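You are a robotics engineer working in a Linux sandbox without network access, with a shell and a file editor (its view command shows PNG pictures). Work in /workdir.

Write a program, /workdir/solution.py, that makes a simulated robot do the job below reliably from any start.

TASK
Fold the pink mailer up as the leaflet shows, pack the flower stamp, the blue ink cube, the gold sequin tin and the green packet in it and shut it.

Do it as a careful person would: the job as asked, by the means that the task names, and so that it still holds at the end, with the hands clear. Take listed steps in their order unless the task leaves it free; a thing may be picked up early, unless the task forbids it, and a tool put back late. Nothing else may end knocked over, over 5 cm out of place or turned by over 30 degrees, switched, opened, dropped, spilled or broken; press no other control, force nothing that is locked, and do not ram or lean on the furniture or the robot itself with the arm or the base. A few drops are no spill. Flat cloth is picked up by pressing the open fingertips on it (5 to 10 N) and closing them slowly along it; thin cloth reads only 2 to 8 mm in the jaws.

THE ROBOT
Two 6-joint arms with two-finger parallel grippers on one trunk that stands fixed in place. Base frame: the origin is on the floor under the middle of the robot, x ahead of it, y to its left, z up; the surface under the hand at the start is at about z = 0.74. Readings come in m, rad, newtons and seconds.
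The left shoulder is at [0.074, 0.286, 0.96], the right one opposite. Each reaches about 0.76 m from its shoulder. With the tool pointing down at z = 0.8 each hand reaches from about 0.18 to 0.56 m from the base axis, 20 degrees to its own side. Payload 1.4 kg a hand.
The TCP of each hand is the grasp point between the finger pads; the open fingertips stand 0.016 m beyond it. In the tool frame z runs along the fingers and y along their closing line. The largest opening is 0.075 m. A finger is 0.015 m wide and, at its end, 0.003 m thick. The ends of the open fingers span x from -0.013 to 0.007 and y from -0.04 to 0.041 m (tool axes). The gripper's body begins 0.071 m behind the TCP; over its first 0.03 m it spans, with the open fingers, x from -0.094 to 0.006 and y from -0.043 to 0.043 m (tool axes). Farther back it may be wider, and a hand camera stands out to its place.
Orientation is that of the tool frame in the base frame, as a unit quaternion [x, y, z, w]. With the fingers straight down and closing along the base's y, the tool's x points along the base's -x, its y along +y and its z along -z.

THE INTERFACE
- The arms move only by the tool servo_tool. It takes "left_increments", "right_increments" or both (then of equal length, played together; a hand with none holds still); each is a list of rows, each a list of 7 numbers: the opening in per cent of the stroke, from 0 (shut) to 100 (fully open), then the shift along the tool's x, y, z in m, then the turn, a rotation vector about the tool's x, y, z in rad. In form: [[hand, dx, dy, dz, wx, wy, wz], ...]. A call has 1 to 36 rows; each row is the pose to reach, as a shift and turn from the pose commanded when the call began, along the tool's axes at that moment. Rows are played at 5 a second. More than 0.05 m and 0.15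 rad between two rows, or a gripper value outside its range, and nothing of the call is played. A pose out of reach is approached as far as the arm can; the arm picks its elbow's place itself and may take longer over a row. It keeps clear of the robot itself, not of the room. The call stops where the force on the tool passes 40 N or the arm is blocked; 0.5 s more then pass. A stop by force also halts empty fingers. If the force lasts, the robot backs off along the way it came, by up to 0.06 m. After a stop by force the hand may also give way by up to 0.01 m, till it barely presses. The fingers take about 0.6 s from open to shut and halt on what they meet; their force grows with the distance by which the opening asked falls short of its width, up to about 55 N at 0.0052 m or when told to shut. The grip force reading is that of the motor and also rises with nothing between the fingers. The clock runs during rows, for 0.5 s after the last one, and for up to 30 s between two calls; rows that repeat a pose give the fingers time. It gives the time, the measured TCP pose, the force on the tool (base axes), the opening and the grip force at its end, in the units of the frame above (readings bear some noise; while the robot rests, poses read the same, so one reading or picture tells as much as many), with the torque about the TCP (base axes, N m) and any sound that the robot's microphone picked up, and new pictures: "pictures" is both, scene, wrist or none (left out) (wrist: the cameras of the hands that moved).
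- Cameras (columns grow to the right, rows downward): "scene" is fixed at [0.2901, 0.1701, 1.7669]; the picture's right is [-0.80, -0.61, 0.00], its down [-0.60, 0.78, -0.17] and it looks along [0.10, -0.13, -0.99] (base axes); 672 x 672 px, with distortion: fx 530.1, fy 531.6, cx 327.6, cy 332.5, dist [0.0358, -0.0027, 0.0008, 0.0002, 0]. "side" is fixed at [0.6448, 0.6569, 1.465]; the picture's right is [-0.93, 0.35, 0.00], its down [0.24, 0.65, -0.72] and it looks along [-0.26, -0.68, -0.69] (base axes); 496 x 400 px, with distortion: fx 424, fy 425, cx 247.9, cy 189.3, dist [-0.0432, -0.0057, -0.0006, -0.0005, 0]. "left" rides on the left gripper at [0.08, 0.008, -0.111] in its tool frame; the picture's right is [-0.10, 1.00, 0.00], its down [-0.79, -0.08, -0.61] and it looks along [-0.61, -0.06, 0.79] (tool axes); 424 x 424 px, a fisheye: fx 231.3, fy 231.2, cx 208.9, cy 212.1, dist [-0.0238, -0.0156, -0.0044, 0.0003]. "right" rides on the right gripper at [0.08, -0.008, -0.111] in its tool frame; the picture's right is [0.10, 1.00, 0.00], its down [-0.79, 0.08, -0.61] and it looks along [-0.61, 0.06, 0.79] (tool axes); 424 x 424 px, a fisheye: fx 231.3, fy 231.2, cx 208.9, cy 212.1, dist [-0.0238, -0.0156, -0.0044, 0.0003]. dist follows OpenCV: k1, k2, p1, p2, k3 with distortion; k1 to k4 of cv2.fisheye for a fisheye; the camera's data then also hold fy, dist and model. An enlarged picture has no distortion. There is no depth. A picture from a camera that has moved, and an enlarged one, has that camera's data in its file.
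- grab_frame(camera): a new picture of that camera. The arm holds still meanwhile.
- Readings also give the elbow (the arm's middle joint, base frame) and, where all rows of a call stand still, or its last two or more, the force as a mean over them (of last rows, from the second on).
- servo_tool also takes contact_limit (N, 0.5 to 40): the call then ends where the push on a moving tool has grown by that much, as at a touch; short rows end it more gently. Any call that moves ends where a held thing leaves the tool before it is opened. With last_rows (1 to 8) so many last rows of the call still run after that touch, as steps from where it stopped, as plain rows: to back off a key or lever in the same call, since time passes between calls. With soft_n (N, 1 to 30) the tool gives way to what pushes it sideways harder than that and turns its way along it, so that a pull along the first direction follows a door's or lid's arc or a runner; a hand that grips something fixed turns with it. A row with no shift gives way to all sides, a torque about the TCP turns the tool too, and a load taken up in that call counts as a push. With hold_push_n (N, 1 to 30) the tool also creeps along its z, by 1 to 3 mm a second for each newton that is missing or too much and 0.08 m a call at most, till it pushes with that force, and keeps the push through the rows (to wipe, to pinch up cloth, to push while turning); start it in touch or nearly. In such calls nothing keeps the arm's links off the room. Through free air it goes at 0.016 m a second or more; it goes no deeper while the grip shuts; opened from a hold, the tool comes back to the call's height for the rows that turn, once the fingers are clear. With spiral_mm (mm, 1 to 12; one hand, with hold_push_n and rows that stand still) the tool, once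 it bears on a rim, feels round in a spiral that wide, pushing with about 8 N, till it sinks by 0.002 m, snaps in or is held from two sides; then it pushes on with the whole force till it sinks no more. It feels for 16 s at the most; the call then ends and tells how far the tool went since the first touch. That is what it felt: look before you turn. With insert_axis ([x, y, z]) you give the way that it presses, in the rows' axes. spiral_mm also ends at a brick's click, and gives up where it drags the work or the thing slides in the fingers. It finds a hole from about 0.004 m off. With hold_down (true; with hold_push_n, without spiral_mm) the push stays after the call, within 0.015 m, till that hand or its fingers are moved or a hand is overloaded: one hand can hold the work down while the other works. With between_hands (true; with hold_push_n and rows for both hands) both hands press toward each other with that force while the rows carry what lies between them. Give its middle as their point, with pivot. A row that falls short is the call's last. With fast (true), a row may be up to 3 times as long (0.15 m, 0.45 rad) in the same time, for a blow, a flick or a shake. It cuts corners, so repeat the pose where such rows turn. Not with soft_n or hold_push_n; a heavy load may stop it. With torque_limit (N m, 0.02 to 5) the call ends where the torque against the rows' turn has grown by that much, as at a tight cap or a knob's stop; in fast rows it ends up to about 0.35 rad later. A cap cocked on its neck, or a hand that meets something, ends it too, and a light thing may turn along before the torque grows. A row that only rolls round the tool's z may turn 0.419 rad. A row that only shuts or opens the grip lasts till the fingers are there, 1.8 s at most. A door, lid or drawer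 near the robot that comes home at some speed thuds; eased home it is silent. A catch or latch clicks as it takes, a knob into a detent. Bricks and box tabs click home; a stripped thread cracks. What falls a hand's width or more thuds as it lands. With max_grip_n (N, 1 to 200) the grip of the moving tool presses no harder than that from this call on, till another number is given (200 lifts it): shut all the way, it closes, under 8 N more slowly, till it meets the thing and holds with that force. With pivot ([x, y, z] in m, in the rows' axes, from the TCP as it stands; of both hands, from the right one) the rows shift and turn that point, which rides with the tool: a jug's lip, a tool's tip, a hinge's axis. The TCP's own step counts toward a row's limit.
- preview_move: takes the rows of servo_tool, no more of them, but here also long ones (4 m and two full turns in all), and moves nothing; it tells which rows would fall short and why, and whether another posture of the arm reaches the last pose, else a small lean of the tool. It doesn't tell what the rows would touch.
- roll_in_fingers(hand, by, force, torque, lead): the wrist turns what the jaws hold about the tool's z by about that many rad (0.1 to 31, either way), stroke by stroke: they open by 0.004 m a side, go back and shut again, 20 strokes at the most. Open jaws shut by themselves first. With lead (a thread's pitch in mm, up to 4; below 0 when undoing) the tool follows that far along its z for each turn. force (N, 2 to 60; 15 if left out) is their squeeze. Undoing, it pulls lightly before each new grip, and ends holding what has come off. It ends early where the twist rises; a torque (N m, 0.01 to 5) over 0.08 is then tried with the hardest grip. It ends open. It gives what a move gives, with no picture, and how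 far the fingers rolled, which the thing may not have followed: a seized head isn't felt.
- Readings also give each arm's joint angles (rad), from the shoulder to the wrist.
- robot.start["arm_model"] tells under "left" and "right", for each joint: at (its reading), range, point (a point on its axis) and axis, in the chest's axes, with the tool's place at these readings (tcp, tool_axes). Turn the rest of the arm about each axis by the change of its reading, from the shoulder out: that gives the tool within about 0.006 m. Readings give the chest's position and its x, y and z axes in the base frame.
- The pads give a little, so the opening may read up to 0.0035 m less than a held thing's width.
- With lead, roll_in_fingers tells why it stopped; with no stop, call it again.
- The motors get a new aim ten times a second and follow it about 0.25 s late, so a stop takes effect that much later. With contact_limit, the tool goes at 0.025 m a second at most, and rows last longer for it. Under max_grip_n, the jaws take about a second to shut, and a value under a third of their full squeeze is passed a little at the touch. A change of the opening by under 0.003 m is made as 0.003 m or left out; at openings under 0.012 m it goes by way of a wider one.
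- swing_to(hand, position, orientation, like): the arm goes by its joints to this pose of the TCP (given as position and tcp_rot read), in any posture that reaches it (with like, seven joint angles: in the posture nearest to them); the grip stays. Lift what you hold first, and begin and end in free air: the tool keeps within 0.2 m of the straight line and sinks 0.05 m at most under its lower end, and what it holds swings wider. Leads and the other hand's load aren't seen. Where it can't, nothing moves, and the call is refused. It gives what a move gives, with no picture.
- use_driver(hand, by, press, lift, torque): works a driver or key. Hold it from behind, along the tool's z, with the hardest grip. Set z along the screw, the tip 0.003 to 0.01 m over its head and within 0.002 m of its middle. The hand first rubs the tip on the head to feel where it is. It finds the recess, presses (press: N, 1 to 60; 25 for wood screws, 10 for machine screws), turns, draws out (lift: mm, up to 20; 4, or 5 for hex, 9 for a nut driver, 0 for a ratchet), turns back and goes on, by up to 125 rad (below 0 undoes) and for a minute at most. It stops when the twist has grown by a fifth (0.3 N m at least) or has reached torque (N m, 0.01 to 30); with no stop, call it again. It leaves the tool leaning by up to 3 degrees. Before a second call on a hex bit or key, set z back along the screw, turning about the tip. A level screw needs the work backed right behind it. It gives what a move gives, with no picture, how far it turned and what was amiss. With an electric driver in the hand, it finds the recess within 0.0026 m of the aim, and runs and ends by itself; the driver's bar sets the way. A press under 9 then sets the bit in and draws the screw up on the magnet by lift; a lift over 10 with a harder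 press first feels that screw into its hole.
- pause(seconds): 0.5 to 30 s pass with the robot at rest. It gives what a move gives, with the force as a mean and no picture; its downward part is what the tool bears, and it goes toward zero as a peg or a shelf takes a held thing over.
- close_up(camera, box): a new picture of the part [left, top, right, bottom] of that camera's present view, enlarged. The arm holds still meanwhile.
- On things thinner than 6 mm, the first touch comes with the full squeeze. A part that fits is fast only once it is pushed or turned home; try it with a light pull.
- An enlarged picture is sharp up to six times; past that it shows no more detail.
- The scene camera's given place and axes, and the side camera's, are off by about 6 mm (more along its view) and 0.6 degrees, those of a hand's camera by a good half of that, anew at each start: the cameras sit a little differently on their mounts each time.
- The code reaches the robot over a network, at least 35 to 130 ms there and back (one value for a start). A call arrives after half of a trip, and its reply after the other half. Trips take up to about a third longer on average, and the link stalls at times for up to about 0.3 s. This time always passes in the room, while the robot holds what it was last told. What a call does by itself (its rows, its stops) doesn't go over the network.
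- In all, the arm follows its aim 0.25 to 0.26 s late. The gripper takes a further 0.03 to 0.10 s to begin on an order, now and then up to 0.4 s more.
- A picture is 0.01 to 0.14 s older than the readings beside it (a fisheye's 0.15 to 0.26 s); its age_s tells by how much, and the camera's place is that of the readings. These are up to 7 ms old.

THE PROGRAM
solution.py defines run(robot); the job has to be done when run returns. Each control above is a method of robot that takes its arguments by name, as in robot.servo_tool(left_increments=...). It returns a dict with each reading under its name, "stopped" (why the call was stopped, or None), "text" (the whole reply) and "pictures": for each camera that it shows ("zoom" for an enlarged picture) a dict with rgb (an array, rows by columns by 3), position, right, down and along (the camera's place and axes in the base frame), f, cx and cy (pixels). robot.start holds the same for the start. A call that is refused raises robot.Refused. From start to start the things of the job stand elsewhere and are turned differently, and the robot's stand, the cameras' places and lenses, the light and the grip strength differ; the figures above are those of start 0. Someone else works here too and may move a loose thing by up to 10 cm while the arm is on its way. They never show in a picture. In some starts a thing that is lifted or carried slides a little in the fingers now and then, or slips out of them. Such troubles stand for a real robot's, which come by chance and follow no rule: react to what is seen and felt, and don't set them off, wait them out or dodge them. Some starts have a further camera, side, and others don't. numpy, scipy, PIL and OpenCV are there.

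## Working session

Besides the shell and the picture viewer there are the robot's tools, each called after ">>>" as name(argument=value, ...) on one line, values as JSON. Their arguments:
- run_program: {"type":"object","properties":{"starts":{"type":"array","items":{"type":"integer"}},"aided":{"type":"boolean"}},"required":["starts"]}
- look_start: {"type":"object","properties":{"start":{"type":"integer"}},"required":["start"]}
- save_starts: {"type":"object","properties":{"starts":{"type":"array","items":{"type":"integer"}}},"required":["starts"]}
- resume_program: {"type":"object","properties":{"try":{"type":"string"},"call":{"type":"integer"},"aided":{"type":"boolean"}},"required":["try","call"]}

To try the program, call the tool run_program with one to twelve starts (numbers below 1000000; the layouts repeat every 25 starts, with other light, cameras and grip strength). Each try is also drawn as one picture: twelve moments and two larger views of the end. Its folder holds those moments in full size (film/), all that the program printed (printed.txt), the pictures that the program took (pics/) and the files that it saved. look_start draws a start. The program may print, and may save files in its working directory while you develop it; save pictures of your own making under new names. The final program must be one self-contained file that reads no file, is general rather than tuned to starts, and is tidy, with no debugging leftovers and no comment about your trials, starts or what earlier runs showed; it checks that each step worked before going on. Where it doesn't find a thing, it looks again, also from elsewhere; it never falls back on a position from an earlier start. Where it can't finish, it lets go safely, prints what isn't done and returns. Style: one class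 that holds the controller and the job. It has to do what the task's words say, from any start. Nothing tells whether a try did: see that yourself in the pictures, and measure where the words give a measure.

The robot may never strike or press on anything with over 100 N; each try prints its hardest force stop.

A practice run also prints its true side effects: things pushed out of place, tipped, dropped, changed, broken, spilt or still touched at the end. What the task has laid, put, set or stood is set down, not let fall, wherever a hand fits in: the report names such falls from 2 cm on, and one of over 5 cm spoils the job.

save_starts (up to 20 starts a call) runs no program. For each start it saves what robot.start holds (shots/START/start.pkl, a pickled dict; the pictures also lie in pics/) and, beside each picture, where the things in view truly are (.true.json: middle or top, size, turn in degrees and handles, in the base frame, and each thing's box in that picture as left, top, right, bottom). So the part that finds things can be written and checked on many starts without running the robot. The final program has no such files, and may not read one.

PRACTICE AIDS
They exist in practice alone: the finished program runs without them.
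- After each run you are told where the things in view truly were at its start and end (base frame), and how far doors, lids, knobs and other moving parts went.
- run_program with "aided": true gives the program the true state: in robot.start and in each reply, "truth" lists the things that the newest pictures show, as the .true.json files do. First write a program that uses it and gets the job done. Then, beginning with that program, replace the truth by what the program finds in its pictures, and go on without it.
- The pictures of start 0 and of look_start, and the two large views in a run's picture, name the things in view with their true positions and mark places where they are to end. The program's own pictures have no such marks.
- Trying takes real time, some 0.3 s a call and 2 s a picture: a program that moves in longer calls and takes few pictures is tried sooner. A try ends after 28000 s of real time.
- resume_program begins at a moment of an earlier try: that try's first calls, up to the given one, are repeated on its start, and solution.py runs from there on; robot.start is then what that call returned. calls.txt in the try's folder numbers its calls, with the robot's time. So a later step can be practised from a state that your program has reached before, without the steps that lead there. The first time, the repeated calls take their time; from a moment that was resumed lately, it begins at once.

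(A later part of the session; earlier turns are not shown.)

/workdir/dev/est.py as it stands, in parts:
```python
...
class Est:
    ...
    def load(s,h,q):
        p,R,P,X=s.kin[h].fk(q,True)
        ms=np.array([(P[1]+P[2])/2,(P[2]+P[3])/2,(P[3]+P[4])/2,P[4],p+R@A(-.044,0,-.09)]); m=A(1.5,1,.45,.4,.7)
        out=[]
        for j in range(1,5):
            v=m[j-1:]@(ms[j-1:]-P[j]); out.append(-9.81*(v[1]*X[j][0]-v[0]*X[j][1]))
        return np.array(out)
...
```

```bash
cd /workdir; ls runs/066_start12 runs/066_start12/pics | head -80; cat runs/066_start12/printed.txt | tail -50; cat dev/e46.py dev/e47.py; cat mo.py
```

```text
runs/066_start12:
calls.txt
film
film.png
pics
printed.txt
solution.py
states.pkl

runs/066_start12/pics:
146_left.json
146_left.png
147_right.json
147_right.png
148_right.json
148_right.png
148_scene.json
148_scene.png
149_right.json
149_right.png
150_left.json
150_left.png
150_scene.json
150_scene.png
151_left.json
151_left.png
152_left.json
152_left.png
153_left.json
153_left.png
154_left.json
154_left.png
155_left.json
155_left.png
156_right.json
156_right.png
157_right.json
157_right.png
158_right.json
158_right.png
159_right.json
159_right.png
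159_scene.json
159_scene.png
160_right.json
160_right.png
160_scene.json
160_scene.png
161_left.json
161_left.png
161_right.json
161_right.png
161_scene.json
161_scene.png
162_right.json
162_right.png
162_scene.json
162_scene.png
163_left.json
163_left.png
163_right.json
163_right.png
163_scene.json
163_scene.png
164_right.json
164_right.png
164_scene.json
164_scene.png
#111 t=278.9 r tip=[  -6.7 -175.8   84.5] err=[ 1.3 -2.  -3.6] rot=0.6 F=[ 2.1 -1.1 -0.3] gap=0.0
   ang: front=85.3 back=59.7* fearL=95.3 bearL=86.9 fearR=94.7 bearR=89.8 outerR=40.7 topR=8.8 innerR=7.9 | [0.41, 0.117, 0.742] 6.0 1
#112 t=281.5 r tip=[  -7.1 -103.5  113.6] err=[ 1.  -1.4 -1.9] rot=0.5 F=[-1.7 -2.3 -0.6] gap=0.0
   ang: front=85.4 back=59.7* fearL=95.3 bearL=86.9 fearR=94.7 bearR=89.8 outerR=83.3 topR=7.0 innerR=6.2 | [0.41, 0.118, 0.742] 6.0 1
#113 t=284.1 r tip=[ -5.1 -75.9  62.7] err=[3.  5.9 2.5] rot=1.8 F=[-1.2 -1.5  4.3] gap=70.3
   ang: front=85.3 back=59.7* fearL=95.3 bearL=86.9 fearR=101.1 bearR=96.3 outerR=91.1 topR=30.2 innerR=59.1 | [0.41, 0.118, 0.742] 7.0 1
#114 t=287.1 l tip=[-40.1 150.9 127.4] err=[-0.1  0.9 -2.6] rot=0.5 F=[-1.4  0.3 -1.1] gap=33.3
   ang: front=80.4 back=60.8 fearL=95.3 bearL=86.9* fearR=94.7 bearR=96.1 outerR=90.7 topR=32.2 innerR=57.2 | [0.411, 0.118, 0.741] 7.0 0
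#115 t=289.3 l tip=[12.5 93.  74.5] err=[ 1.9 -0.9 -2.7] rot=0.5 F=[ 0.7  0.7 -0.1] gap=66.4
   ang: front=80.4 back=60.8* fearL=95.3 bearL=86.9 fearR=94.7 bearR=95.8 outerR=90.4 topR=32.8 innerR=57.2 | [0.411, 0.118, 0.741] 7.0 0
#116 t=292.4 l tip=[-0.5 96.4 60.9] err=[-3.2  2.5 -1.2] rot=1.1 F=[-0.3  0.8  1.3] gap=49.3
   ang: front=80.4* back=60.8* fearL=95.3 bearL=80.3 fearR=94.7 bearR=91.1 outerR=89.8 topR=34.5 innerR=56.6 | [0.411, 0.118, 0.741] 7.0 0
#117 t=293.8 l tip=[-0.2 96.  57.3] err=[-0.2  2.1  1.1] rot=0.9 F=[0.7 0.1 5.4] gap=37.5
   ang: front=80.4* back=60.8* fearL=95.6 bearL=79.5 fearR=94.7 bearR=89.8 outerR=89.6 topR=35.0 innerR=56.6 | [0.411, 0.118, 0.741] 7.0 0
#118 t=295.3 l tip=[ 0.8 97.5 52.6] err=[0.9 3.6 1.8] rot=1.4 F=[-1.7  1.7 10.4] gap=24.9
   ang: front=80.4* back=60.8* fearL=95.5 bearL=78.2 fearR=94.7 bearR=89.8 outerR=89.5 topR=35.2 innerR=56.6 | [0.411, 0.118, 0.741] 7.0 0
#119 t=296.3 l tip=[ 0.4 97.2 51.9] err=[0.5 3.3 1.1] rot=1.6 F=[-0.8 -0.3 13.7] gap=24.4
   ang: front=80.4* back=60.8* fearL=95.1 bearL=77.9 fearR=94.7 bearR=89.8 outerR=89.5 topR=35.2 innerR=56.6 | [0.411, 0.118, 0.741] 7.0 0
#120 t=297.9 r tip=[ -5.3 -75.3  37.7] err=[2.7 3.9 2.8] rot=1.3 F=[-2.2 -1.7  2.1] gap=46.8
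   ang: front=80.4* back=60.8* fearL=94.8 bearL=77.7 fearR=94.7 bearR=90.1 outerR=90.4 topR=43.6 innerR=85.4 | [0.411, 0.118, 0.741] 7.0 0
#121 t=299.7 r tip=[ -4.7 -81.6  27.8] err=[3.3 2.7 1.2] rot=0.7 F=[-1.2 -1.   1.1] gap=33.9
   ang: front=80.4* back=60.8* fearL=94.6 bearL=77.4 fearR=90.0 bearR=89.3 outerR=88.4 topR=39.9 innerR=110.4 | [0.41, 0.118, 0.741] 7.0 0
#122 t=301.3 r tip=[ -5.4 -86.7  23.1] err=[2.6 2.5 0.6] rot=0.8 F=[0.7 0.9 1.5] gap=20.2
   ang: front=80.4* back=60.8* fearL=94.5 bearL=77.2 fearR=90.0 bearR=89.9 outerR=90.3 topR=41.1 innerR=124.4 | [0.41, 0.118, 0.741] 7.0 0
#123 t=303.2 r tip=[ -4.  -91.2  23.2] err=[ 4.   3.6 -0.8] rot=0.9 F=[ 0.7  1.1 -0.3] gap=17.1
   ang: front=80.4* back=60.8* fearL=94.2 bearL=76.9 fearR=90.0 bearR=89.9 outerR=90.3 topR=48.2 innerR=122.1 | [0.41, 0.118, 0.741] 7.0 0
0.6
STOPPED stopped in row 4 (right hand): the held thing left the tool; the commanded pose is now the
#125 t=305.5 r tip=[ -4.4 -92.4  24. ] err=[3.7 2.4 0. ] rot=1.1 F=[ 1.1  2.4 -0.5] gap=11.2
   ang: front=80.4* back=60.8* fearL=93.1 bearL=75.7 fearR=90.0 bearR=89.9 outerR=90.4 topR=54.8 innerR=121.5 | [0.41, 0.118, 0.742] 7.0 0
3.4
STOPPED stopped in row 2 (right hand): the held thing left the tool; the commanded pose is now the
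#127 t=309.0 r tip=[ -4.6 -93.6  24.6] err=[3.4 1.2 0.6] rot=0.9 F=[ 1.6  0.6 -0.7] gap=8.7
   ang: front=80.4* back=60.8* fearL=92.7 bearL=75.3 fearR=90.0 bearR=90.0 outerR=90.5 topR=57.5 innerR=121.9 | [0.411, 0.118, 0.742] 7.0 0
18.3
#128 t=311.1 r tip=[ -9.5 -93.5  97.5] err=[-1.5  1.3 -2.5] rot=0.5 F=[-0.2 -0.3 -0.5] gap=29.7
   ang: front=80.4* back=60.8* fearL=92.8 bearL=75.4 fearR=89.4 bearR=88.2 outerR=54.5 topR=30.7 innerR=72.2 | [0.411, 0.115, 0.747] 7.0 3
def run(robot):
    d=Bot(robot,('063_start12',110)); O='front back fearL bearL fearR bearR outerR topR innerR'; h='right'
    lift(d,h,O); w,roll=rollw(d,h)
    d.go(**{h:[roll(a) for a in np.linspace(0,90,11)[1:]]},step=.008,pictures='wrist'); d.angles(O)
    drop_front(d,'left'); d.angles(O); fix(d)
    tips(d,'left',O); fix(d)
    for lo,hi in((90,130),(130,150),(150,165)):
        d.go(**{h:[roll(a) for a in np.linspace(lo,hi,6)[1:]]},step=.008,pictures='wrist'); d.angles(O)
    for g in(16,12,9):
        d.go(**{h:[w(94.8-g/2,24,0,g)]},hold=3,pictures='both'); d.angles(O); print(d.r[h+'_grasp_force'])
    d.go(**{h:[w(94.8-15,24,0,30),w(94.8-15,24,0,30),w(94.8-15,100,0,30)]},pictures='both'); d.angles(O)
    d.save()
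def run(robot):
    d=Bot(robot,('066_start12',120)); O='fearL bearL fearR bearR outerR topR innerR'; h='right'
    w,_=rollw(d,h)
    for a,r in((138,48),(146,52),(154,55),(162,57)):
        d.go(**{h:[rollw(d,h,r=r)[1](a)]},step=.004,pictures='wrist',hold=1); d.angles(O)
    d.go(**{h:[w(94.8-12,8,0,26),w(94.8-12,34,0,26)]},hold=1,pictures='wrist'); d.angles(O)
    for g in(16,12,10):
        d.go(**{h:[w(94.8-g/2+2,34,0,g)]},hold=2,pictures='wrist'); d.angles(O); print(d.r[h+'_grasp_force'])
    for z in(30,26,22,18,14,10):
        d.go(**{h:[w(94.8-5+2,z,0,10)]},hold=1,pictures='wrist'); d.angles(O); print(d.r[h+'_grasp_force'])
        if d.F(h)[2]>22: break
    d.go(**{h:[w(94.8-3,z,0,6)]},hold=3,pictures='wrist'); d.angles(O); print(d.r[h+'_grasp_force'])
    d.go(**{h:[w(94.8-15,24,0,30),w(94.8-15,24,0,30),w(94.8-15,100,0,30)]},pictures='both'); d.angles(O)
    d.save()
#!/usr/bin/env python3
import sys,os
from PIL import Image, ImageDraw
cols=int(sys.argv[1]); w=int(sys.argv[2]); fs=sys.argv[3:]
ims=[Image.open(f).convert('RGB') for f in fs]
ims=[i.resize((w,int(w*i.size[1]/i.size[0])),Image.LANCZOS) for i in ims]
rows=[ims[i:i+cols] for i in range(0,len(ims),cols)]
H=[max(i.size[1] for i in r) for r in rows]
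W=Image.new('RGB',(cols*w,sum(H)))
for k,(f,i) in enumerate(zip(fs,ims)):
    d=ImageDraw.Draw(i); d.rectangle([0,0,90,12],fill=(0,0,0)); d.text((2,0),os.path.basename(f)[:-4],fill=(255,255,0))
    W.paste(i,(k%cols*w,sum(H[:k//cols])))
W.save('/workdir/v/a.png')
```

View /workdir/start0/pics/000_scene.png

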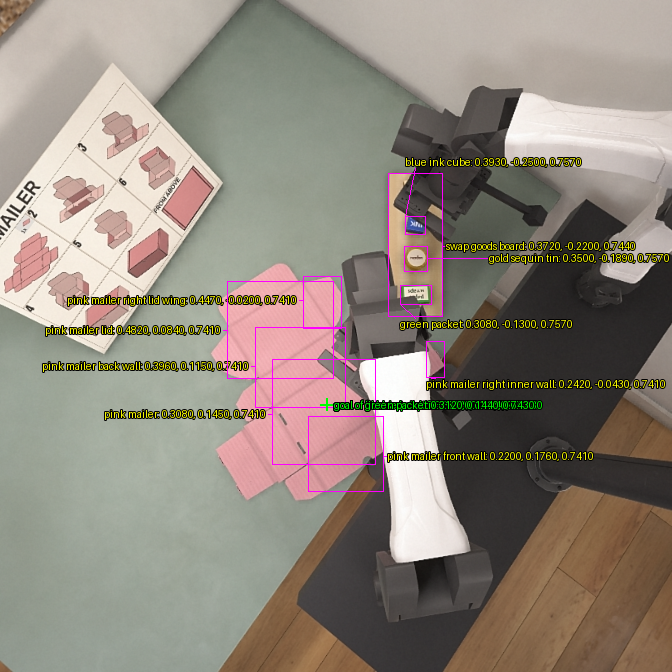

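```bash
cd /workdir; sed -n 250,285p dev/prim.py; cat dev/e39.py dev/e37.py dev/e44.py dev/e18.py; tail -40 runs/059_start12/printed.txt
```

```text
    hold(d,'right',(0,-212),yaw=90,p0=30,N=27); h='left'
    ear(d,h,1,O); ear(d,h,-1,O)
    unhold(d,'right',90)
    d.go(left=[W(d,(-20,170,120)),W(d,(0,205,60),Rz(-90)@Ry(-30),100)],right=[W(d,(20,-230,110))],pictures='both'); d.angles(O)
    fix(d); see(d,('left','right','scene'))
    hold(d,'left',(0,212),yaw=-90,p0=30,N=27)
    h='right'
    ear(d,h,1,O); ear(d,h,-1,O)
    one(d,h,(-110,-60,100),(-110,-50,50),g=0); one(d,h,(-68,-50,52),F=(2,0,0),step=.012,pictures='wrist'); d.angles(O); one(d,h,(-100,-50,52),(-100,-70,110),F=(0,0,0),step=.012)
    unhold(d,'left',90); d.go(left=[W(d,(0,212,110))],right=[W(d,(-40,-150,130))],pictures='both'); d.angles(O)
def ear(d,h,end,O,wait=5,r=44,u=30):
    d.off[h]=A(0,0,.016); wall=d.tang()['back' if end>0 else 'front']
    def w(a,out=0,up=0,F=0):
        th=wall-np.interp(a,(90,150),(0,12)); E=A(end*np.cos(np.radians(th)),0,np.sin(np.radians(th))); V=A(-end*E[2],0,end*E[0])
        c,s=np.cos(np.radians(a)),np.sin(np.radians(a)); n=Y*s-V*c
        p=A(end*61.5,94.8+out,1.5)+E*u+r*(Y*c+V*s)+n*6; p[2]=max(p[2],24 if end>0 else 36)+up
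        M=Rx(-np.interp(a,(60,100,135),(50,25,8)))@Ry(-np.interp(a,(0,60,100,135),(15,45,45,39))) if end>0 else Rx(-12)@Ry(-14)
        return W(d,mp(h,p),mir(h,M),0,mp(h,-n*F))
    a0=-35 if end>0 else -50; top=148 if end>0 else 142
    d.go(**{h:[w(a0,70 if end>0 else 20,75),w(a0,45 if end>0 else 10,10),w(a0)]})
    d.go(**{h:[w(a,F=1) for a in np.linspace(a0,90,9)[1:]]},step=.015,pictures='wrist'); d.angles(O)
    d.go(**{h:[w(a,F=1.3) for a in np.linspace(90,top,6)[1:]]},step=.015,pictures='wrist',hold=1); d.angles(O)
    d.call('pause',seconds=wait)
    d.go(**{h:[w(a) for a in np.linspace(top,70,6)[1:]]+[w(70,15,10),w(70,25,75)]},pictures='both'); d.angles(O)
def grab_ear(d,h,O,wall):
    d.off[h]=A(0,0,.016)
    def w(th,gap=0,tilt=0,F=0,back=0):
        M=Ry(-45+(90-th)*.6); p=A(61.5,94.8,1.5)+Ry(90-th)@A(-34,0,30)+M@UP*back; T=Rx(-tilt); e=A(0,98.2,0)
        return W(d,mp(h,e+T@(p-e)),mir(h,T@M),gap/.75,(0,0,-F))
    d.go(**{h:[w(wall,40,back=75)]}); d.go(**{h:[w(wall,40)]},step=.015)
    d.go(**{h:[w(wall,10),w(wall,0)]},hold=4,max_grip_n=35); d.go(**{h:[w(88)]},pictures='both',turn=.06); d.angles(O)
    return w
def rise(d,h,O,tilt,x=-8,pitch=24):
    o=OTHER[h]; d.off[h]=A(0,0,.016)
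    def w(y,z,lean,gap=0,pitch=pitch):
        M=Rx(-lean)@Ry(-pitch); return W(d,mp(h,A(x,y,z)+M@Y*gap/2),mir(h,M),gap/.75)
def run(robot):
    d=Bot(robot,('056_start12',113)); O='front back lid wingR fearR bearR outerR topR innerR'; h='right'
    fix(d); see(d,('left','right','scene'))
    d.off[h]=A(0,0,.016); M=mir(h,Rx(-55)@Ry(-10))
    def w(a,y=102,b=5): return W(d,mp(h,polar(A(61.5,y,1.5),X,a,130,b)[0]),M,0)
    d.go(right=[w(60,185,20),w(60,102,16)],pictures='wrist'); d.angles(O)
    d.go(right=[w(a) for a in(65,75,85,90)],step=.012,pictures='both'); d.angles(O)
    d.go(right=[w(80),w(68),w(68,185)],pictures='both'); d.angles(O)
    fix(d)
    tilt=grab_front(d,'left',O)
    rise(d,h,O,tilt); roll(d,h,O); d.save()
def run(robot):
    d=Bot(robot,('052_start12',60)); O='front back lid wingL outerL outerR'; P0=12; M=Rx(-50)@Ry(-P0); G=A(196,87.4,1.5)+Rx(38)@A(0,28,0)
    def lid(b,F=0):
        wing=np.interp(b,(10,90),(38,2)); T=Ry(-b)@Rx(wing-38)
        return W(d,A(61.5,0,3)+Ry(-b)@(A(0,87.4,0)+Rx(wing-38)@(G-A(61.5,87.4,1.5))),T@M@Ry(np.interp(b,(5,90),(0,P0+52))),None,Ry(-b)@UP*F)
    d.go(left=[lid(142,2)],pictures='both',hold=1); d.angles(O); d.call('pause',seconds=8); d.zoom('side' if 'side' in d.pics else 'scene',d.at(60,0,30),.1); d.angles(O)
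    d.go(left=[lid(b) for b in range(130,79,-10)],step=.02,pictures='wrist'); d.angles(O)
    d.go(left=[W(d,g=50)],hold=2,max_grip_n=200)
    p,R=d.aim('left'); d.go(left=[(p-R[:,2]*.05,)],pictures='both'); d.angles(O)
    front(d,O); ears(d,'front back wingL wingR fearL bearL fearR bearR'); d.save()
def run(robot):
    d=Bot(robot,('052_start12',60)); O='front back lid wingL fearL bearL fearR bearR'; P0=12; M=Rx(-50)@Ry(-P0); G=A(196,87.4,1.5)+Rx(38)@A(0,28,0)
    def lid(b,wing=2,F=0):
        T=Ry(-b)@Rx(wing-38)
        return W(d,A(61.5,0,3)+Ry(-b)@(A(0,87.4,0)+Rx(wing-38)@(G-A(61.5,87.4,1.5))),T@M@Ry(np.interp(b,(5,90),(0,P0+52))),None,Ry(-b)@UP*F)
    d.go(left=[lid(b,wg) for b,wg in((125,-5),(115,-12),(105,-20),(100,-28))],step=.02,pictures='wrist',hold=1); d.angles(O)
    d.go(left=[lid(b,wg) for b,wg in((90,-15),(80,-5),(70,0))],step=.02,pictures='wrist'); d.angles(O)
    d.go(left=[W(d,g=50)],hold=2,max_grip_n=200)
    p,R=d.aim('left'); d.go(left=[(p-R[:,2]*.05,)],pictures='both'); d.angles(O)
    fix(d); back(d,O); front(d,O); d.save()
def run(robot):
    d=Bot(robot,('022_start12',18)); O='front back lid wingL'; h='left'
    X,Y=A(1,0,0),A(0,1,0)
    one(d,h,(-100,60,70),M=Rz(-90),g=55)
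    hold(d,'right',(150,-50))
    H=A(-61.5,35,1.5)
    strut(d,h,H,-X,62.8,Ry(-9)@Rz(-90),11,60,O)
    scoop(d,h,H,-X,62.8,Ry(-15)@Rz(-90),d.tang()['front'],105,O,N=6)
    H=A(192,87.4,1.5)
    ML=first(d,h,[(192,144,-3),(192,90,60)],[Rx(-9)@Ry(-p) for p in range(0,50,4)])
    one(d,h,(-80,60,110),(150,150,90),M=Rz(-45))
    strut(d,h,H,Y,53.1,ML,9,60,O)
    ML=first(d,h,[(192,144,-3),(192,90,60),(192,50,10)],[Rx(-28)@Ry(-p) for p in range(0,50,4)])
    scoop(d,h,H,Y,53.1,ML,d.tang()['wingL'],175,O,wait=3)
    d.save()
   look [(424, 280), (510, 408), (456, 289)] [0.4138 0.1189 0.74  ] 6.26
#114 t=274.0 r tip=[ 138.6 -101.   103.3] err=[-1.7  1.  -2.8] rot=0.2 F=[ 3.7  0.8 -0.3] gap=0.0
   ang: front=80.4* back=59.7* lid=0.4 fearR=96.1* bearR=87.6 outerR=0.3* topR=-0.2* innerR=0.3* wingR=0.9 | [0.411, 0.127, 0.741] 8.0 0
#115 t=276.0 r tip=[  67.6 -102.3  127.2] err=[ 1.1 -0.3 -4.3] rot=0.1 F=[ 2.4  1.1 -0.1] gap=0.0
   ang: front=80.4* back=59.7* lid=0.4 fearR=96.1* bearR=87.6 outerR=0.3* topR=-0.2* innerR=0.3* wingR=1.4 | [0.389, 0.134, 0.741] 0.0 0
#116 t=278.0 r tip=[ 115.7 -186.5  118.9] err=[ 0.9 -1.5 -1.2] rot=0.3 F=[-4.1  0.3 -0. ] gap=0.0
   ang: front=80.4* back=59.7* lid=0.4* fearR=96.1* bearR=87.6 outerR=0.3* topR=-0.2 innerR=0.3 wingR=1.4 | [0.389, 0.134, 0.741] 0.0 0
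#117 t=280.6 l tip=[-67.4  52.3  31.8] err=[-0.5  2.3 -0.2] rot=0.3 F=[-1.1  0.5  0.3] gap=45.1
#118 t=283.8 l tip=[-61.9  52.1  32.4] err=[0.7 2.1 0.5] rot=0.3 F=[-0.7 -0.3  0.8] gap=2.5
   ang: front=90.2 back=76.0 lid=0.4* fearR=95.9 bearR=87.6* outerR=0.3* topR=-0.2* innerR=0.3* wingR=1.4 | [0.388, 0.135, 0.742] 1.0 0
#119 t=286.8 r tip=[  -9.1 -253.5    9.4] err=[-1.1  1.5 -2.6] rot=0.2 F=[-0.3  0.   0.6] gap=0.0
#120 t=288.0 l tip=[-61.7  57.3  37.3] err=[ 0.9  3.1 -0.4] rot=0.8 F=[-1.4 -1.2  2.7] gap=2.5
   ang: front=90.1 back=75.8 lid=0.4* fearR=95.9* bearR=87.6* outerR=0.0 topR=-0.2 innerR=0.3 wingR=1.4* | [0.388, 0.136, 0.753] 1.0 6
#121 t=289.6 r tip=[  -8.3 -212.6    6.8] err=[-0.3  1.4 -2.2] rot=0.3 F=[-0.1 -1.3  1.5] gap=0.0
#122 t=291.4 l tip=[-64.1  53.1  31.5] err=[-1.5  3.1 -0.5] rot=0.2 F=[ 1.9 -0.4  9.4] gap=2.5
   ang: front=89.4 back=75.8* lid=0.4* fearR=95.9 bearR=87.6 outerR=6.9 topR=3.8 innerR=3.4 wingR=1.4* | [0.388, 0.136, 0.742] 1.0 0
#123 t=294.0 r tip=[  -8.  -174.9   82.6] err=[-0.  -1.1 -5.5] rot=0.9 F=[ 1.1 -0.5 -0.5] gap=0.0
   ang: front=89.4 back=75.8* lid=0.4* fearR=95.9 bearR=87.6 outerR=38.8 topR=9.8 innerR=8.9 wingR=1.4* | [0.387, 0.136, 0.742] 1.0 0
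#124 t=296.6 r tip=[  -7.7 -104.   111.8] err=[ 0.3 -1.8 -3.7] rot=0.4 F=[-1.1 -2.9  0.9] gap=0.0
   ang: front=89.4 back=75.8* lid=0.4* fearR=95.9 bearR=87.6 outerR=81.9 topR=6.9 innerR=6.2 wingR=1.3 | [0.387, 0.136, 0.742] 1.0 0
#125 t=298.4 r tip=[ -5.8 -80.8  92.4] err=[2.2 3.  1.7] rot=1.3 F=[-1.  -1.1  3.2] gap=47.0
   ang: front=89.4 back=75.8* lid=0.4* fearR=95.9 bearR=93.1 outerR=90.6 topR=33.3 innerR=13.7 wingR=1.3 | [0.387, 0.136, 0.741] 1.0 0
#126 t=299.9 r tip=[ -5.4 -74.4  62.1] err=[2.6 7.4 2. ] rot=1.8 F=[-2.  -1.3  3. ] gap=69.7
   ang: front=89.4 back=75.8* lid=0.4* fearR=96.0 bearR=99.5 outerR=90.5 topR=63.5 innerR=22.8 wingR=1.3 | [0.387, 0.136, 0.741] 1.0 0
#127 t=301.8 r tip=[ -3.6 -73.9  36.6] err=[4.4 5.3 1.6] rot=1.5 F=[-0.1 -0.1  2.7] gap=46.5
   ang: front=89.4 back=76.4 lid=0.4* fearR=96.0 bearR=92.8 outerR=90.2 topR=42.2 innerR=88.6 wingR=1.3* | [0.387, 0.136, 0.741] 1.0 0
#128 t=303.5 r tip=[ -3.1 -83.3  30. ] err=[4.9 5.9 7.5] rot=1.6 F=[-2.6 -1.6 17.5] gap=24.9
   ang: front=89.3 back=77.1 lid=0.4* fearR=93.3 bearR=89.5 outerR=89.8 topR=38.8 innerR=116.1 wingR=1.3* | [0.388, 0.136, 0.741] 1.0 0
#129 t=305.5 r tip=[ -2.  -89.8  29.9] err=[6.1 5.  5.9] rot=2.0 F=[-1.  -0.8  8.1] gap=14.0
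   ang: front=89.3 back=78.7 lid=0.4* fearR=89.6 bearR=89.6 outerR=90.0 topR=50.9 innerR=119.3 wingR=1.3* | [0.388, 0.136, 0.741] 1.0 0
35.7
#130 t=307.5 r tip=[ -8.9 -95.3  96.9] err=[-0.9 -0.5 -3.1] rot=0.4 F=[ 0.   0.3 -0.3] gap=29.7
   ang: front=89.5 back=78.7* lid=0.4* fearR=90.2 bearR=87.9 outerR=50.7 topR=30.6 innerR=65.2 wingR=1.3 | [0.386, 0.134, 0.742] 0.0 0
```

```bash
cd /workdir; grep -v STOPPED runs/068_start12/printed.txt | sed -n 28,120p | cut -c1-170
```

```text
#81 t=177.8 r tip=[-64.4 -57.6  30.6] err=[-1.5 -2.6 -1.4] rot=0.3 F=[-0.4 -0.2  0.5] gap=40.0
#82 t=180.8 r tip=[-64.4 -56.9  29. ] err=[-0.7 -1.9 -3. ] rot=0.3 F=[-0.9 -0.6 -0.9] gap=2.5
#83 t=181.5 r tip=[-65.3 -58.3  27.3] err=[-1.5 -3.3 -4.7] rot=0.3 F=[0.5 1.  7.3] gap=2.5
   ang: front=86.0 back=60.4 wingL=3.0* fearL=-34.2 bearL=-0.3* fearR=-34.1 bearR=1.1 | [0.407, 0.119, 0.742] 5.0 0
#84 t=186.3 l tip=[100.6 130.   21.6] err=[-1.9  2.6 -2.4] rot=0.4 F=[ 0.2  0.4 -0.5] gap=0.0
#85 t=189.5 l tip=[ 39.2 100.3  47. ] err=[ 1.1 -0.5 -2.3] rot=0.5 F=[ 0.1  1.5 -2.1] gap=0.0
   ang: front=86.0 back=68.2 wingL=3.0 fearL=-34.1 bearL=88.6 fearR=-34.1 bearR=1.1* | [0.406, 0.119, 0.742] 6.0 0
#86 t=191.5 l tip=[60.9 60.9 40.8] err=[ 1.   0.3 -2. ] rot=0.8 F=[-1.4  1.2  1.1] gap=0.0
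   ang: front=85.9 back=50.0 wingL=2.9 fearL=-34.1* bearL=146.9 fearR=-34.1 bearR=1.1* | [0.406, 0.119, 0.741] 5.0 0
#88 t=200.3 l tip=[ 41.8 140.1 117.9] err=[-0.4 -0.4 -4.1] rot=0.6 F=[ 0.1 -0.3 -0.5] gap=0.0
   ang: front=85.9 back=50.1* wingL=2.9 fearL=-34.1 bearL=86.2 fearR=-34.1 bearR=1.1* | [0.407, 0.119, 0.741] 5.0 0
#89 t=205.2 l tip=[-109.3  127.8   44.6] err=[ 0.1 -0.3  0.1] rot=0.1 F=[-0.4  0.4  0.7] gap=0.0
#90 t=207.6 l tip=[-18.9  98.1  37. ] err=[ 0.8 -0.7  2.5] rot=1.2 F=[-1.6  1.3  1.1] gap=0.0
   ang: front=84.1 back=50.6* wingL=2.9* fearL=94.6 bearL=86.1 fearR=-34.1 bearR=1.0* | [0.412, 0.118, 0.742] 5.0 0
#91 t=209.4 l tip=[-39.5  59.   32.1] err=[-1.3  0.3 -1.1] rot=0.7 F=[-0.7  0.7 -0.7] gap=0.0
   ang: front=84.1 back=50.6 wingL=2.9* fearL=158.0 bearL=86.1 fearR=-34.1 bearR=1.0* | [0.412, 0.118, 0.742] 6.0 0
#93 t=217.4 l tip=[-23.2 139.4 108.1] err=[ 0.5  0.8 -1.1] rot=1.8 F=[ 0.5 -0.1 -1.3] gap=0.0
   ang: front=84.3 back=50.5* wingL=2.9* fearL=92.3 bearL=86.1 fearR=-34.1 bearR=1.0* | [0.411, 0.119, 0.742] 6.0 0
#94 t=219.6 l tip=[-59.   56.2  30.5] err=[ 4.7  1.2 -1.5] rot=1.5 F=[-0.6  1.2 -0.1] gap=40.3
#95 t=222.6 l tip=[-61.1  57.4  29.4] err=[ 2.6  2.4 -2.6] rot=1.7 F=[0.2 0.4 1.8] gap=2.5
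#96 t=223.3 l tip=[-61.6  58.   28.8] err=[ 2.1  3.  -3.2] rot=1.6 F=[0.  1.1 6.2] gap=2.5
   ang: front=84.5 back=50.9* wingL=2.9* fearL=92.2 bearL=86.1 fearR=-34.1 bearR=1.0* | [0.413, 0.118, 0.742] 5.0 0
#97 t=226.3 r tip=[ -40.9 -150.   125.9] err=[-0.9  0.  -4.1] rot=1.5 F=[ 0.5  0.  -1.3] gap=33.3
   ang: front=84.7 back=50.9* wingL=2.9* fearL=92.2 bearL=86.1 fearR=-34.1 bearR=1.0* | [0.413, 0.118, 0.742] 5.0 0
#98 t=231.1 r tip=[ 103.4 -132.8   21.3] err=[-0.5 -5.4 -2.7] rot=0.8 F=[-2.1 -0.7  0.6] gap=0.0
#99 t=234.3 r tip=[  43.3 -103.4   49.3] err=[-2.9 -2.6 -3.2] rot=1.1 F=[-1.1 -0.9 -0.4] gap=0.0
   ang: front=84.8 back=59.7* wingL=2.9* fearL=92.2 bearL=86.1 fearR=-34.1 bearR=80.1 | [0.413, 0.119, 0.742] 6.0 0
#100 t=236.3 r tip=[ 66.5 -61.4  41.2] err=[-0.2 -0.8 -1.3] rot=0.8 F=[-0.5 -1.4  1.1] gap=0.0
   ang: front=84.7 back=47.0 wingL=2.9* fearL=92.2 bearL=86.1* fearR=-34.1* bearR=144.5 | [0.414, 0.119, 0.741] 6.0 0
#102 t=245.1 r tip=[  47.3 -143.6  121.7] err=[-2.6 -3.2 -2.9] rot=1.0 F=[ 0.4 -1.1 -1.2] gap=0.0
   ang: front=84.7 back=47.3* wingL=2.9* fearL=92.2 bearL=86.1 fearR=-34.1* bearR=84.3 | [0.414, 0.119, 0.741] 6.0 0
#103 t=249.9 r tip=[ -99.4 -126.3   30. ] err=[-3.5 -1.5  0.8] rot=1.1 F=[-0.3 -1.5  0.3] gap=0.0
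#104 t=252.1 r tip=[-24.2 -98.3  33.3] err=[-4.5  0.5 -1.2] rot=1.2 F=[-1.7 -1.3  2.2] gap=0.0
   ang: front=84.9 back=47.6* wingL=2.9* fearL=92.2 bearL=86.0 fearR=94.1 bearR=84.2 | [0.414, 0.12, 0.741] 7.0 0
#105 t=253.9 r tip=[-44.2 -60.9  30.1] err=[-6.  -2.2 -3.1] rot=1.9 F=[ 1.7  0.9 -0.6] gap=0.0
   ang: front=84.8 back=47.6* wingL=2.9* fearL=92.2 bearL=86.0 fearR=159.2 bearR=84.2 | [0.414, 0.12, 0.741] 7.0 0
#107 t=261.8 r tip=[ -26.  -141.3  104. ] err=[-2.3 -2.7 -5.2] rot=1.4 F=[ 0.7  0.5 -1.1] gap=0.0
   ang: front=84.8 back=47.6* wingL=2.9* fearL=92.2 bearL=86.0 fearR=93.3 bearR=84.2 | [0.414, 0.12, 0.741] 7.0 0
#108 t=266.2 r tip=[ -12.9 -257.9   11.2] err=[-4.9 -2.9 -0.8] rot=1.1 F=[-1.5  0.6  1.7] gap=0.0
#109 t=267.4 l tip=[-59.8  62.7  34.9] err=[ 4.   3.4 -2.1] rot=1.9 F=[ 0.9 -0.4 -0.5] gap=2.5
   ang: front=84.7 back=47.5 fearR=93.3 bearR=84.2* bearL=86.0 outerR=0.1 topR=-0.3 innerR=0.3 | [0.417, 0.122, 0.754] 7.0 7
#110 t=269.0 r tip=[ -12.4 -215.5    7.7] err=[-4.3 -1.6 -1.4] rot=0.9 F=[ 0.1 -1.4  1.4] gap=0.0
#111 t=270.4 l tip=[-60.1  56.9  30.4] err=[ 3.6  1.9 -1.6] rot=1.6 F=[-0.   1.3 -0. ] gap=2.5
   ang: front=84.2 back=47.2* fearR=93.3 bearR=84.2* bearL=86.0 outerR=8.4 topR=4.3 innerR=3.7 | [0.418, 0.121, 0.742] 7.0 0
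#112 t=273.0 r tip=[ -10.2 -177.5   84.2] err=[-2.2 -3.7 -3.9] rot=1.3 F=[ 1.2 -1.2 -0. ] gap=0.0
   ang: front=84.3 back=47.6* fearR=93.2 bearR=84.2 bearL=86.0 outerR=39.6 topR=9.1 innerR=8.3 | [0.418, 0.121, 0.742] 7.0 0
#113 t=275.6 r tip=[  -9.1 -104.9  112.8] err=[-1.  -2.7 -2.7] rot=1.0 F=[-2.  -1.3  0. ] gap=0.0
   ang: front=84.2 back=47.6* fearR=93.2 bearR=84.2 bearL=86.0 outerR=81.7 topR=7.1 innerR=6.3 | [0.418, 0.122, 0.742] 8.0 0
#114 t=277.2 r tip=[ -7.7 -82.6  96.4] err=[0.3 1.5 2. ] rot=0.8 F=[-2.2 -1.4  3.2] gap=40.6
   ang: front=84.1 back=47.6* fearR=102.6 bearR=97.2 bearL=86.0 outerR=91.4 topR=26.5 innerR=13.7 | [0.418, 0.122, 0.742] 8.0 0
#115 t=280.2 l tip=[-36.7 150.7 130.8] err=[3.3 0.7 0.8] rot=1.6 F=[-0.1  0.4  0.5] gap=33.3
   ang: front=82.7 back=36.4* fearR=93.2 bearR=84.2 bearL=85.8 outerR=53.9 topR=10.5 innerR=1.8 | [0.413, 0.215, 0.754] -3.0 12
#116 t=283.6 l tip=[ 51.4  94.8 123.8] err=[ 2.5 -0.   4. ] rot=1.9 F=[-1.9  0.2  0.6] gap=39.5
#117 t=285.3 l tip=[68.5 96.7 51. ] err=[3.  1.9 4.4] rot=1.7 F=[-0.3 -0.8  0.9] gap=39.5
#118 t=288.1 l tip=[69.2 97.6 50.1] err=[3.7 2.8 3.5] rot=1.6 F=[ 0.4 -0.6  0. ] gap=2.2
#119 t=290.7 l tip=[45.7 98.9 45.6] err=[17.1  4.1 12.9] rot=4.4 F=[0.3 0.3 3.3] gap=2.2
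   ang: front=82.5* back=69.6 fearR=93.2* bearR=84.2* bearL=91.7 outerR=53.2 topR=10.0 innerR=1.6 | [0.418, 0.22, 0.741] -4.0 0
#120 t=291.7 l tip=[40.8 97.6 43. ] err=[13.4  2.8 11.4] rot=4.2 F=[1.2 0.9 8.4] gap=2.2
   ang: front=82.5* back=71.3 fearR=93.2* bearR=84.2* bearL=91.6 outerR=53.3 topR=10.0 innerR=1.6 | [0.416, 0.219, 0.742] -4.0 0
#121 t=295.3 r tip=[ -8.7 -88.6  76.6] err=[-0.7 -3.8 -2.5] rot=1.0 F=[-2.7 -2.3  3. ] gap=63.6
   ang: front=82.4* back=71.3* fearR=115.7 bearR=101.1 bearL=94.8 outerR=92.9 topR=41.5 innerR=12.5 | [0.411, 0.224, 0.742] -8.0 0
#122 t=296.5 r tip=[ -8.8 -84.1  64.2] err=[-0.7 -1.8  0.2] rot=1.0 F=[-1.6 -4.7  5.3] gap=69.4
   ang: front=82.4* back=71.3* fearR=123.3 bearR=104.5 bearL=95.1 outerR=93.4 topR=49.7 innerR=31.4 | [0.41, 0.225, 0.741] -8.0 0
#123 t=297.7 r tip=[ -5.8 -74.3  54.9] err=[2.2 5.4 5.6] rot=1.8 F=[-1.8 -1.8  4.6] gap=64.7
   ang: front=82.4* back=71.3* fearR=128.7 bearR=102.7 bearL=95.1 outerR=93.7 topR=37.8 innerR=63.1 | [0.41, 0.225, 0.741] -8.0 0
#124 t=298.8 r tip=[ -4.4 -64.6  51.8] err=[ 3.6 14.6 16.8] rot=4.1 F=[-4.3 -5.4 19.6] gap=46.5
   ang: front=82.4* back=71.8* fearR=124.1 bearR=100.8 bearL=95.1 outerR=93.5 topR=34.7 innerR=71.3 | [0.41, 0.225, 0.741] -8.0 0
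#125 t=300.0 r tip=[ -5.4 -68.1  48. ] err=[ 2.6 16.3 21.5] rot=4.7 F=[-6.2 -7.1 26. ] gap=41.2
   ang: front=81.9* back=71.8* fearR=118.4 bearR=100.5 bearL=95.2 outerR=93.5 topR=10.9 innerR=98.1 | [0.41, 0.225, 0.741] -8.0 0
#126 t=301.2 r tip=[ -4.8 -70.5  44.8] err=[ 3.2 18.7 22.3] rot=5.9 F=[-5.1 -5.4 26.7] gap=39.5
   ang: front=81.9* back=71.8* fearR=115.2 bearR=99.3 bearL=95.2 outerR=93.2 topR=4.5 innerR=105.7 | [0.41, 0.225, 0.741] -8.0 0
#127 t=307.4 r tip=[ -3.9 -79.7  46.3] err=[ 4.1 15.1 22.3] rot=5.4 F=[-5.4 -4.2 27.6] gap=26.0
   ang: front=83.0* back=72.3* fearR=93.3 bearR=89.7 bearL=95.2 outerR=89.9 topR=14.2 innerR=113.1 | [0.41, 0.225, 0.741] -8.0 0
59.4
#128 t=309.7 r tip=[ -9.5 -94.7  97.6] err=[-1.5  0.1 -2.4] rot=1.1 F=[-0.9 -2.2 -1.2] gap=31.1
   ang: front=83.6* back=73.0* fearR=93.1 bearR=84.3 bearL=95.2 outerR=57.9 topR=19.4 innerR=69.3 | [0.41, 0.225, 0.742] -8.0 0
```

```bash
cd /workdir; grep -n -B1 -A1 STOPPED runs/068_start12/printed.txt | cut -c1-200 | head -30; sed -n 1,28p runs/068_start12/printed.txt | cut -c1-170; tail -5 runs/068_start12/calls.txt | cut -c1-400; python3 - <<'E'
import pickle
f=open('/workdir/runs/068_start12/states.pkl','rb')
seen=set()
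while True:
    try: t=pickle.load(f)
    except EOFError: break
    if t['r']['stopped'] and t['r']['stopped'] not in seen: print(t['n'],t['r']['stopped']); seen.add(t['r']['stopped'])
    last=t
print(last['r']['text'][:3000])
E
```

```text
38-   ang: front=85.9 back=50.1* wingL=2.9 fearL=-34.1 bearL=86.2 fearR=-34.1 bearR=1.1* | [0.407, 0.119, 0.741] 5.0 0
39:STOPPED stopped in row 21 (left hand): the force on the tool passed its limit at 44 N (the reading
40-#89 t=205.2 l tip=[-109.3  127.8   44.6] err=[ 0.1 -0.3  0.1] rot=0.1 F=[-0.4  0.4  0.7] gap=0.0
#65 t=142.4 r tip=[  -6.  -210.8   89.9] err=[-3.2  1.3 -3.1] rot=0.5 F=[-0.1 -0.4 -0.2] gap=75.0
#66 t=145.6 l tip=[-59.2 148.8 137. ] err=[ 0.8 -1.2 -3. ] rot=0.3 F=[ 1.2 -0.   1. ] gap=30.8
#66 t=145.6 r tip=[  7.2 -97.3 106.9] err=[-2.8  2.7 -3.1] rot=0.2 F=[-0.1 -0.1  0.1] gap=7.6
   look [(420, 362), (386, 340), (460, 340)] [0.4066 0.1183 0.74  ] 5.23
   posture right 0
#67 t=147.4 r tip=[ 15.5 -43.6  11.3] err=[-0.5 -1.6  0.3] rot=0.3 F=[-0.3 -0.4  1.6] gap=7.6
#68 t=149.0 r tip=[ 13.9 -43.6   0.6] err=[-2.1 -1.6 -2.4] rot=0.5 F=[ 1.5 -3.5 15.2] gap=7.6
#69 t=150.0 r tip=[ 11.3 -45.3  -2.1] err=[-4.7 -3.3 -5.1] rot=1.2 F=[-0.5 -3.5 23.1] gap=7.6
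#70 t=152.2 l tip=[-127.6   47.    16.9] err=[ 0.6 -1.  -5.1] rot=0.2 F=[0.3 0.1 1.3] gap=30.8
#71 t=153.3 l tip=[-114.7   47.2   17.9] err=[-2.5 -0.9 -4.1] rot=0.7 F=[-1.   0.5  0.9] gap=30.8
#72 t=156.9 l tip=[-20.5  48.   36.9] err=[-0.6 -0.  -2.1] rot=0.6 F=[-4.4  2.4  7.7] gap=30.8
   ang: front=139.0 back=61.5 fearL=-7.3 fearR=-7.3 | [0.407, 0.118, 0.741] 5.0 0
#73 t=157.9 l tip=[-18.   47.5  32.9] err=[-1.  -0.5 -2.2] rot=0.6 F=[-5.4  3.8 11.9] gap=30.8
   ang: front=143.9 back=61.5 fearL=-19.1 fearR=-19.1 | [0.407, 0.118, 0.741] 5.0 0
#74 t=158.9 l tip=[-16.5  46.9  30.1] err=[-1.5 -1.1 -1.9] rot=0.7 F=[-5.3  3.4 12.9] gap=30.8
   ang: front=147.5 back=61.5 fearL=-28.7 fearR=-28.7 | [0.407, 0.118, 0.741] 5.0 0
#75 t=159.9 l tip=[-15.1  46.9  27.4] err=[-1.9 -1.1 -1.3] rot=0.7 F=[-4.2  3.1 13.5] gap=30.8
   ang: front=150.9 back=61.5 fearL=-42.3 fearR=-42.3 | [0.407, 0.118, 0.741] 5.0 0
#76 t=160.8 l tip=[-13.7  46.   24. ] err=[-2.  -2.  -1.2] rot=0.7 F=[-3.5  2.2  8.9] gap=30.8
   ang: front=155.5 back=61.5 fearL=-59.6 fearR=-59.6 | [0.407, 0.118, 0.741] 5.0 0
#78 t=171.4 l tip=[-114.5   47.7   70.9] err=[-0.9 -0.3 -2.9] rot=0.1 F=[ 0.8 -0.6 -1.5] gap=30.8
   ang: front=87.5 back=61.5 fearL=-34.2 fearR=-34.2 | [0.407, 0.118, 0.741] 5.0 0
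#79 t=173.6 r tip=[ 14.9 -41.7  88.7] err=[-1.1  0.3 -4.3] rot=0.5 F=[ 1.3 -0.2 -0.6] gap=7.6
#80 t=175.6 l tip=[-60.9 190.1 126.6] err=[-0.9  0.1 -3.4] rot=0.4 F=[-1.4 -0.7 -0.3] gap=30.8
#80 t=175.6 r tip=[ -41.2 -120.4  107.6] err=[-1.2 -0.3 -2.4] rot=0.6 F=[-0.2  1.  -0.3] gap=7.6
   ang: front=87.5 back=61.3* fearL=-34.2 fearR=-34.2 | [0.407, 0.119, 0.741] 5.0 0
   look [(478, 353), (393, 329), (511, 368)] [0.4072 0.1196 0.74  ] 5.1
#81 t=177.8 r tip=[-64.4 -57.6  30.6] err=[-1.5 -2.6 -1.4] rot=0.3 F=[-0.4 -0.2  0.5] gap=40.0
124 298.8 s servo_tool
125 300.0 s servo_tool
126 301.2 s servo_tool
127 307.4 s servo_tool
128 309.7 s servo_tool
89 stopped in row 21 (left hand): the force on the tool passed its limit at 44 N (the readings are from after the stop); the commanded pose is now the measured one
t: 309.7
left_position: [0.4462, 0.31, 0.794]
left_tcp_rot: [0.005, 0.906, 0.014, 0.423]
left_contact_force: [-0.9, 0.6, 9.8]
left_torque: [0.05, -0.2, -0.02]
left_finger_gap: 0.0022
left_grasp_force: 36.2
left_joint angles: [-0.019, 0.368, 0.0, 2.538, -0.637, 1.578, -0.033]
left_elbow: [0.1749, 0.3018, 1.2059]
right_position: [0.3928, 0.1188, 0.8511]
right_tcp_rot: [0.01, 0.982, -0.008, 0.191]
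right_contact_force: [-1.0, -2.2, -1.2]
right_torque: [0.02, 0.02, 0.02]
right_finger_gap: 0.0311
right_grasp_force: 0.0
right_joint angles: [0.934, 1.107, 0.0, 0.641, 1.175, 1.888, 0.92]
right_elbow: [0.2119, -0.0939, 1.0778]
right joints allow a turn about the tool's z of: [1.047, -0.349]
chest position: [-0.0002, -0.0001, 0.9602]
chest axes: [[1.0, 0.0, 0.0002], [0.0, 1.0, 0.0001], [-0.0002, -0.0001, 1.0]]
stops so far: 1, the hardest at 44 N
```

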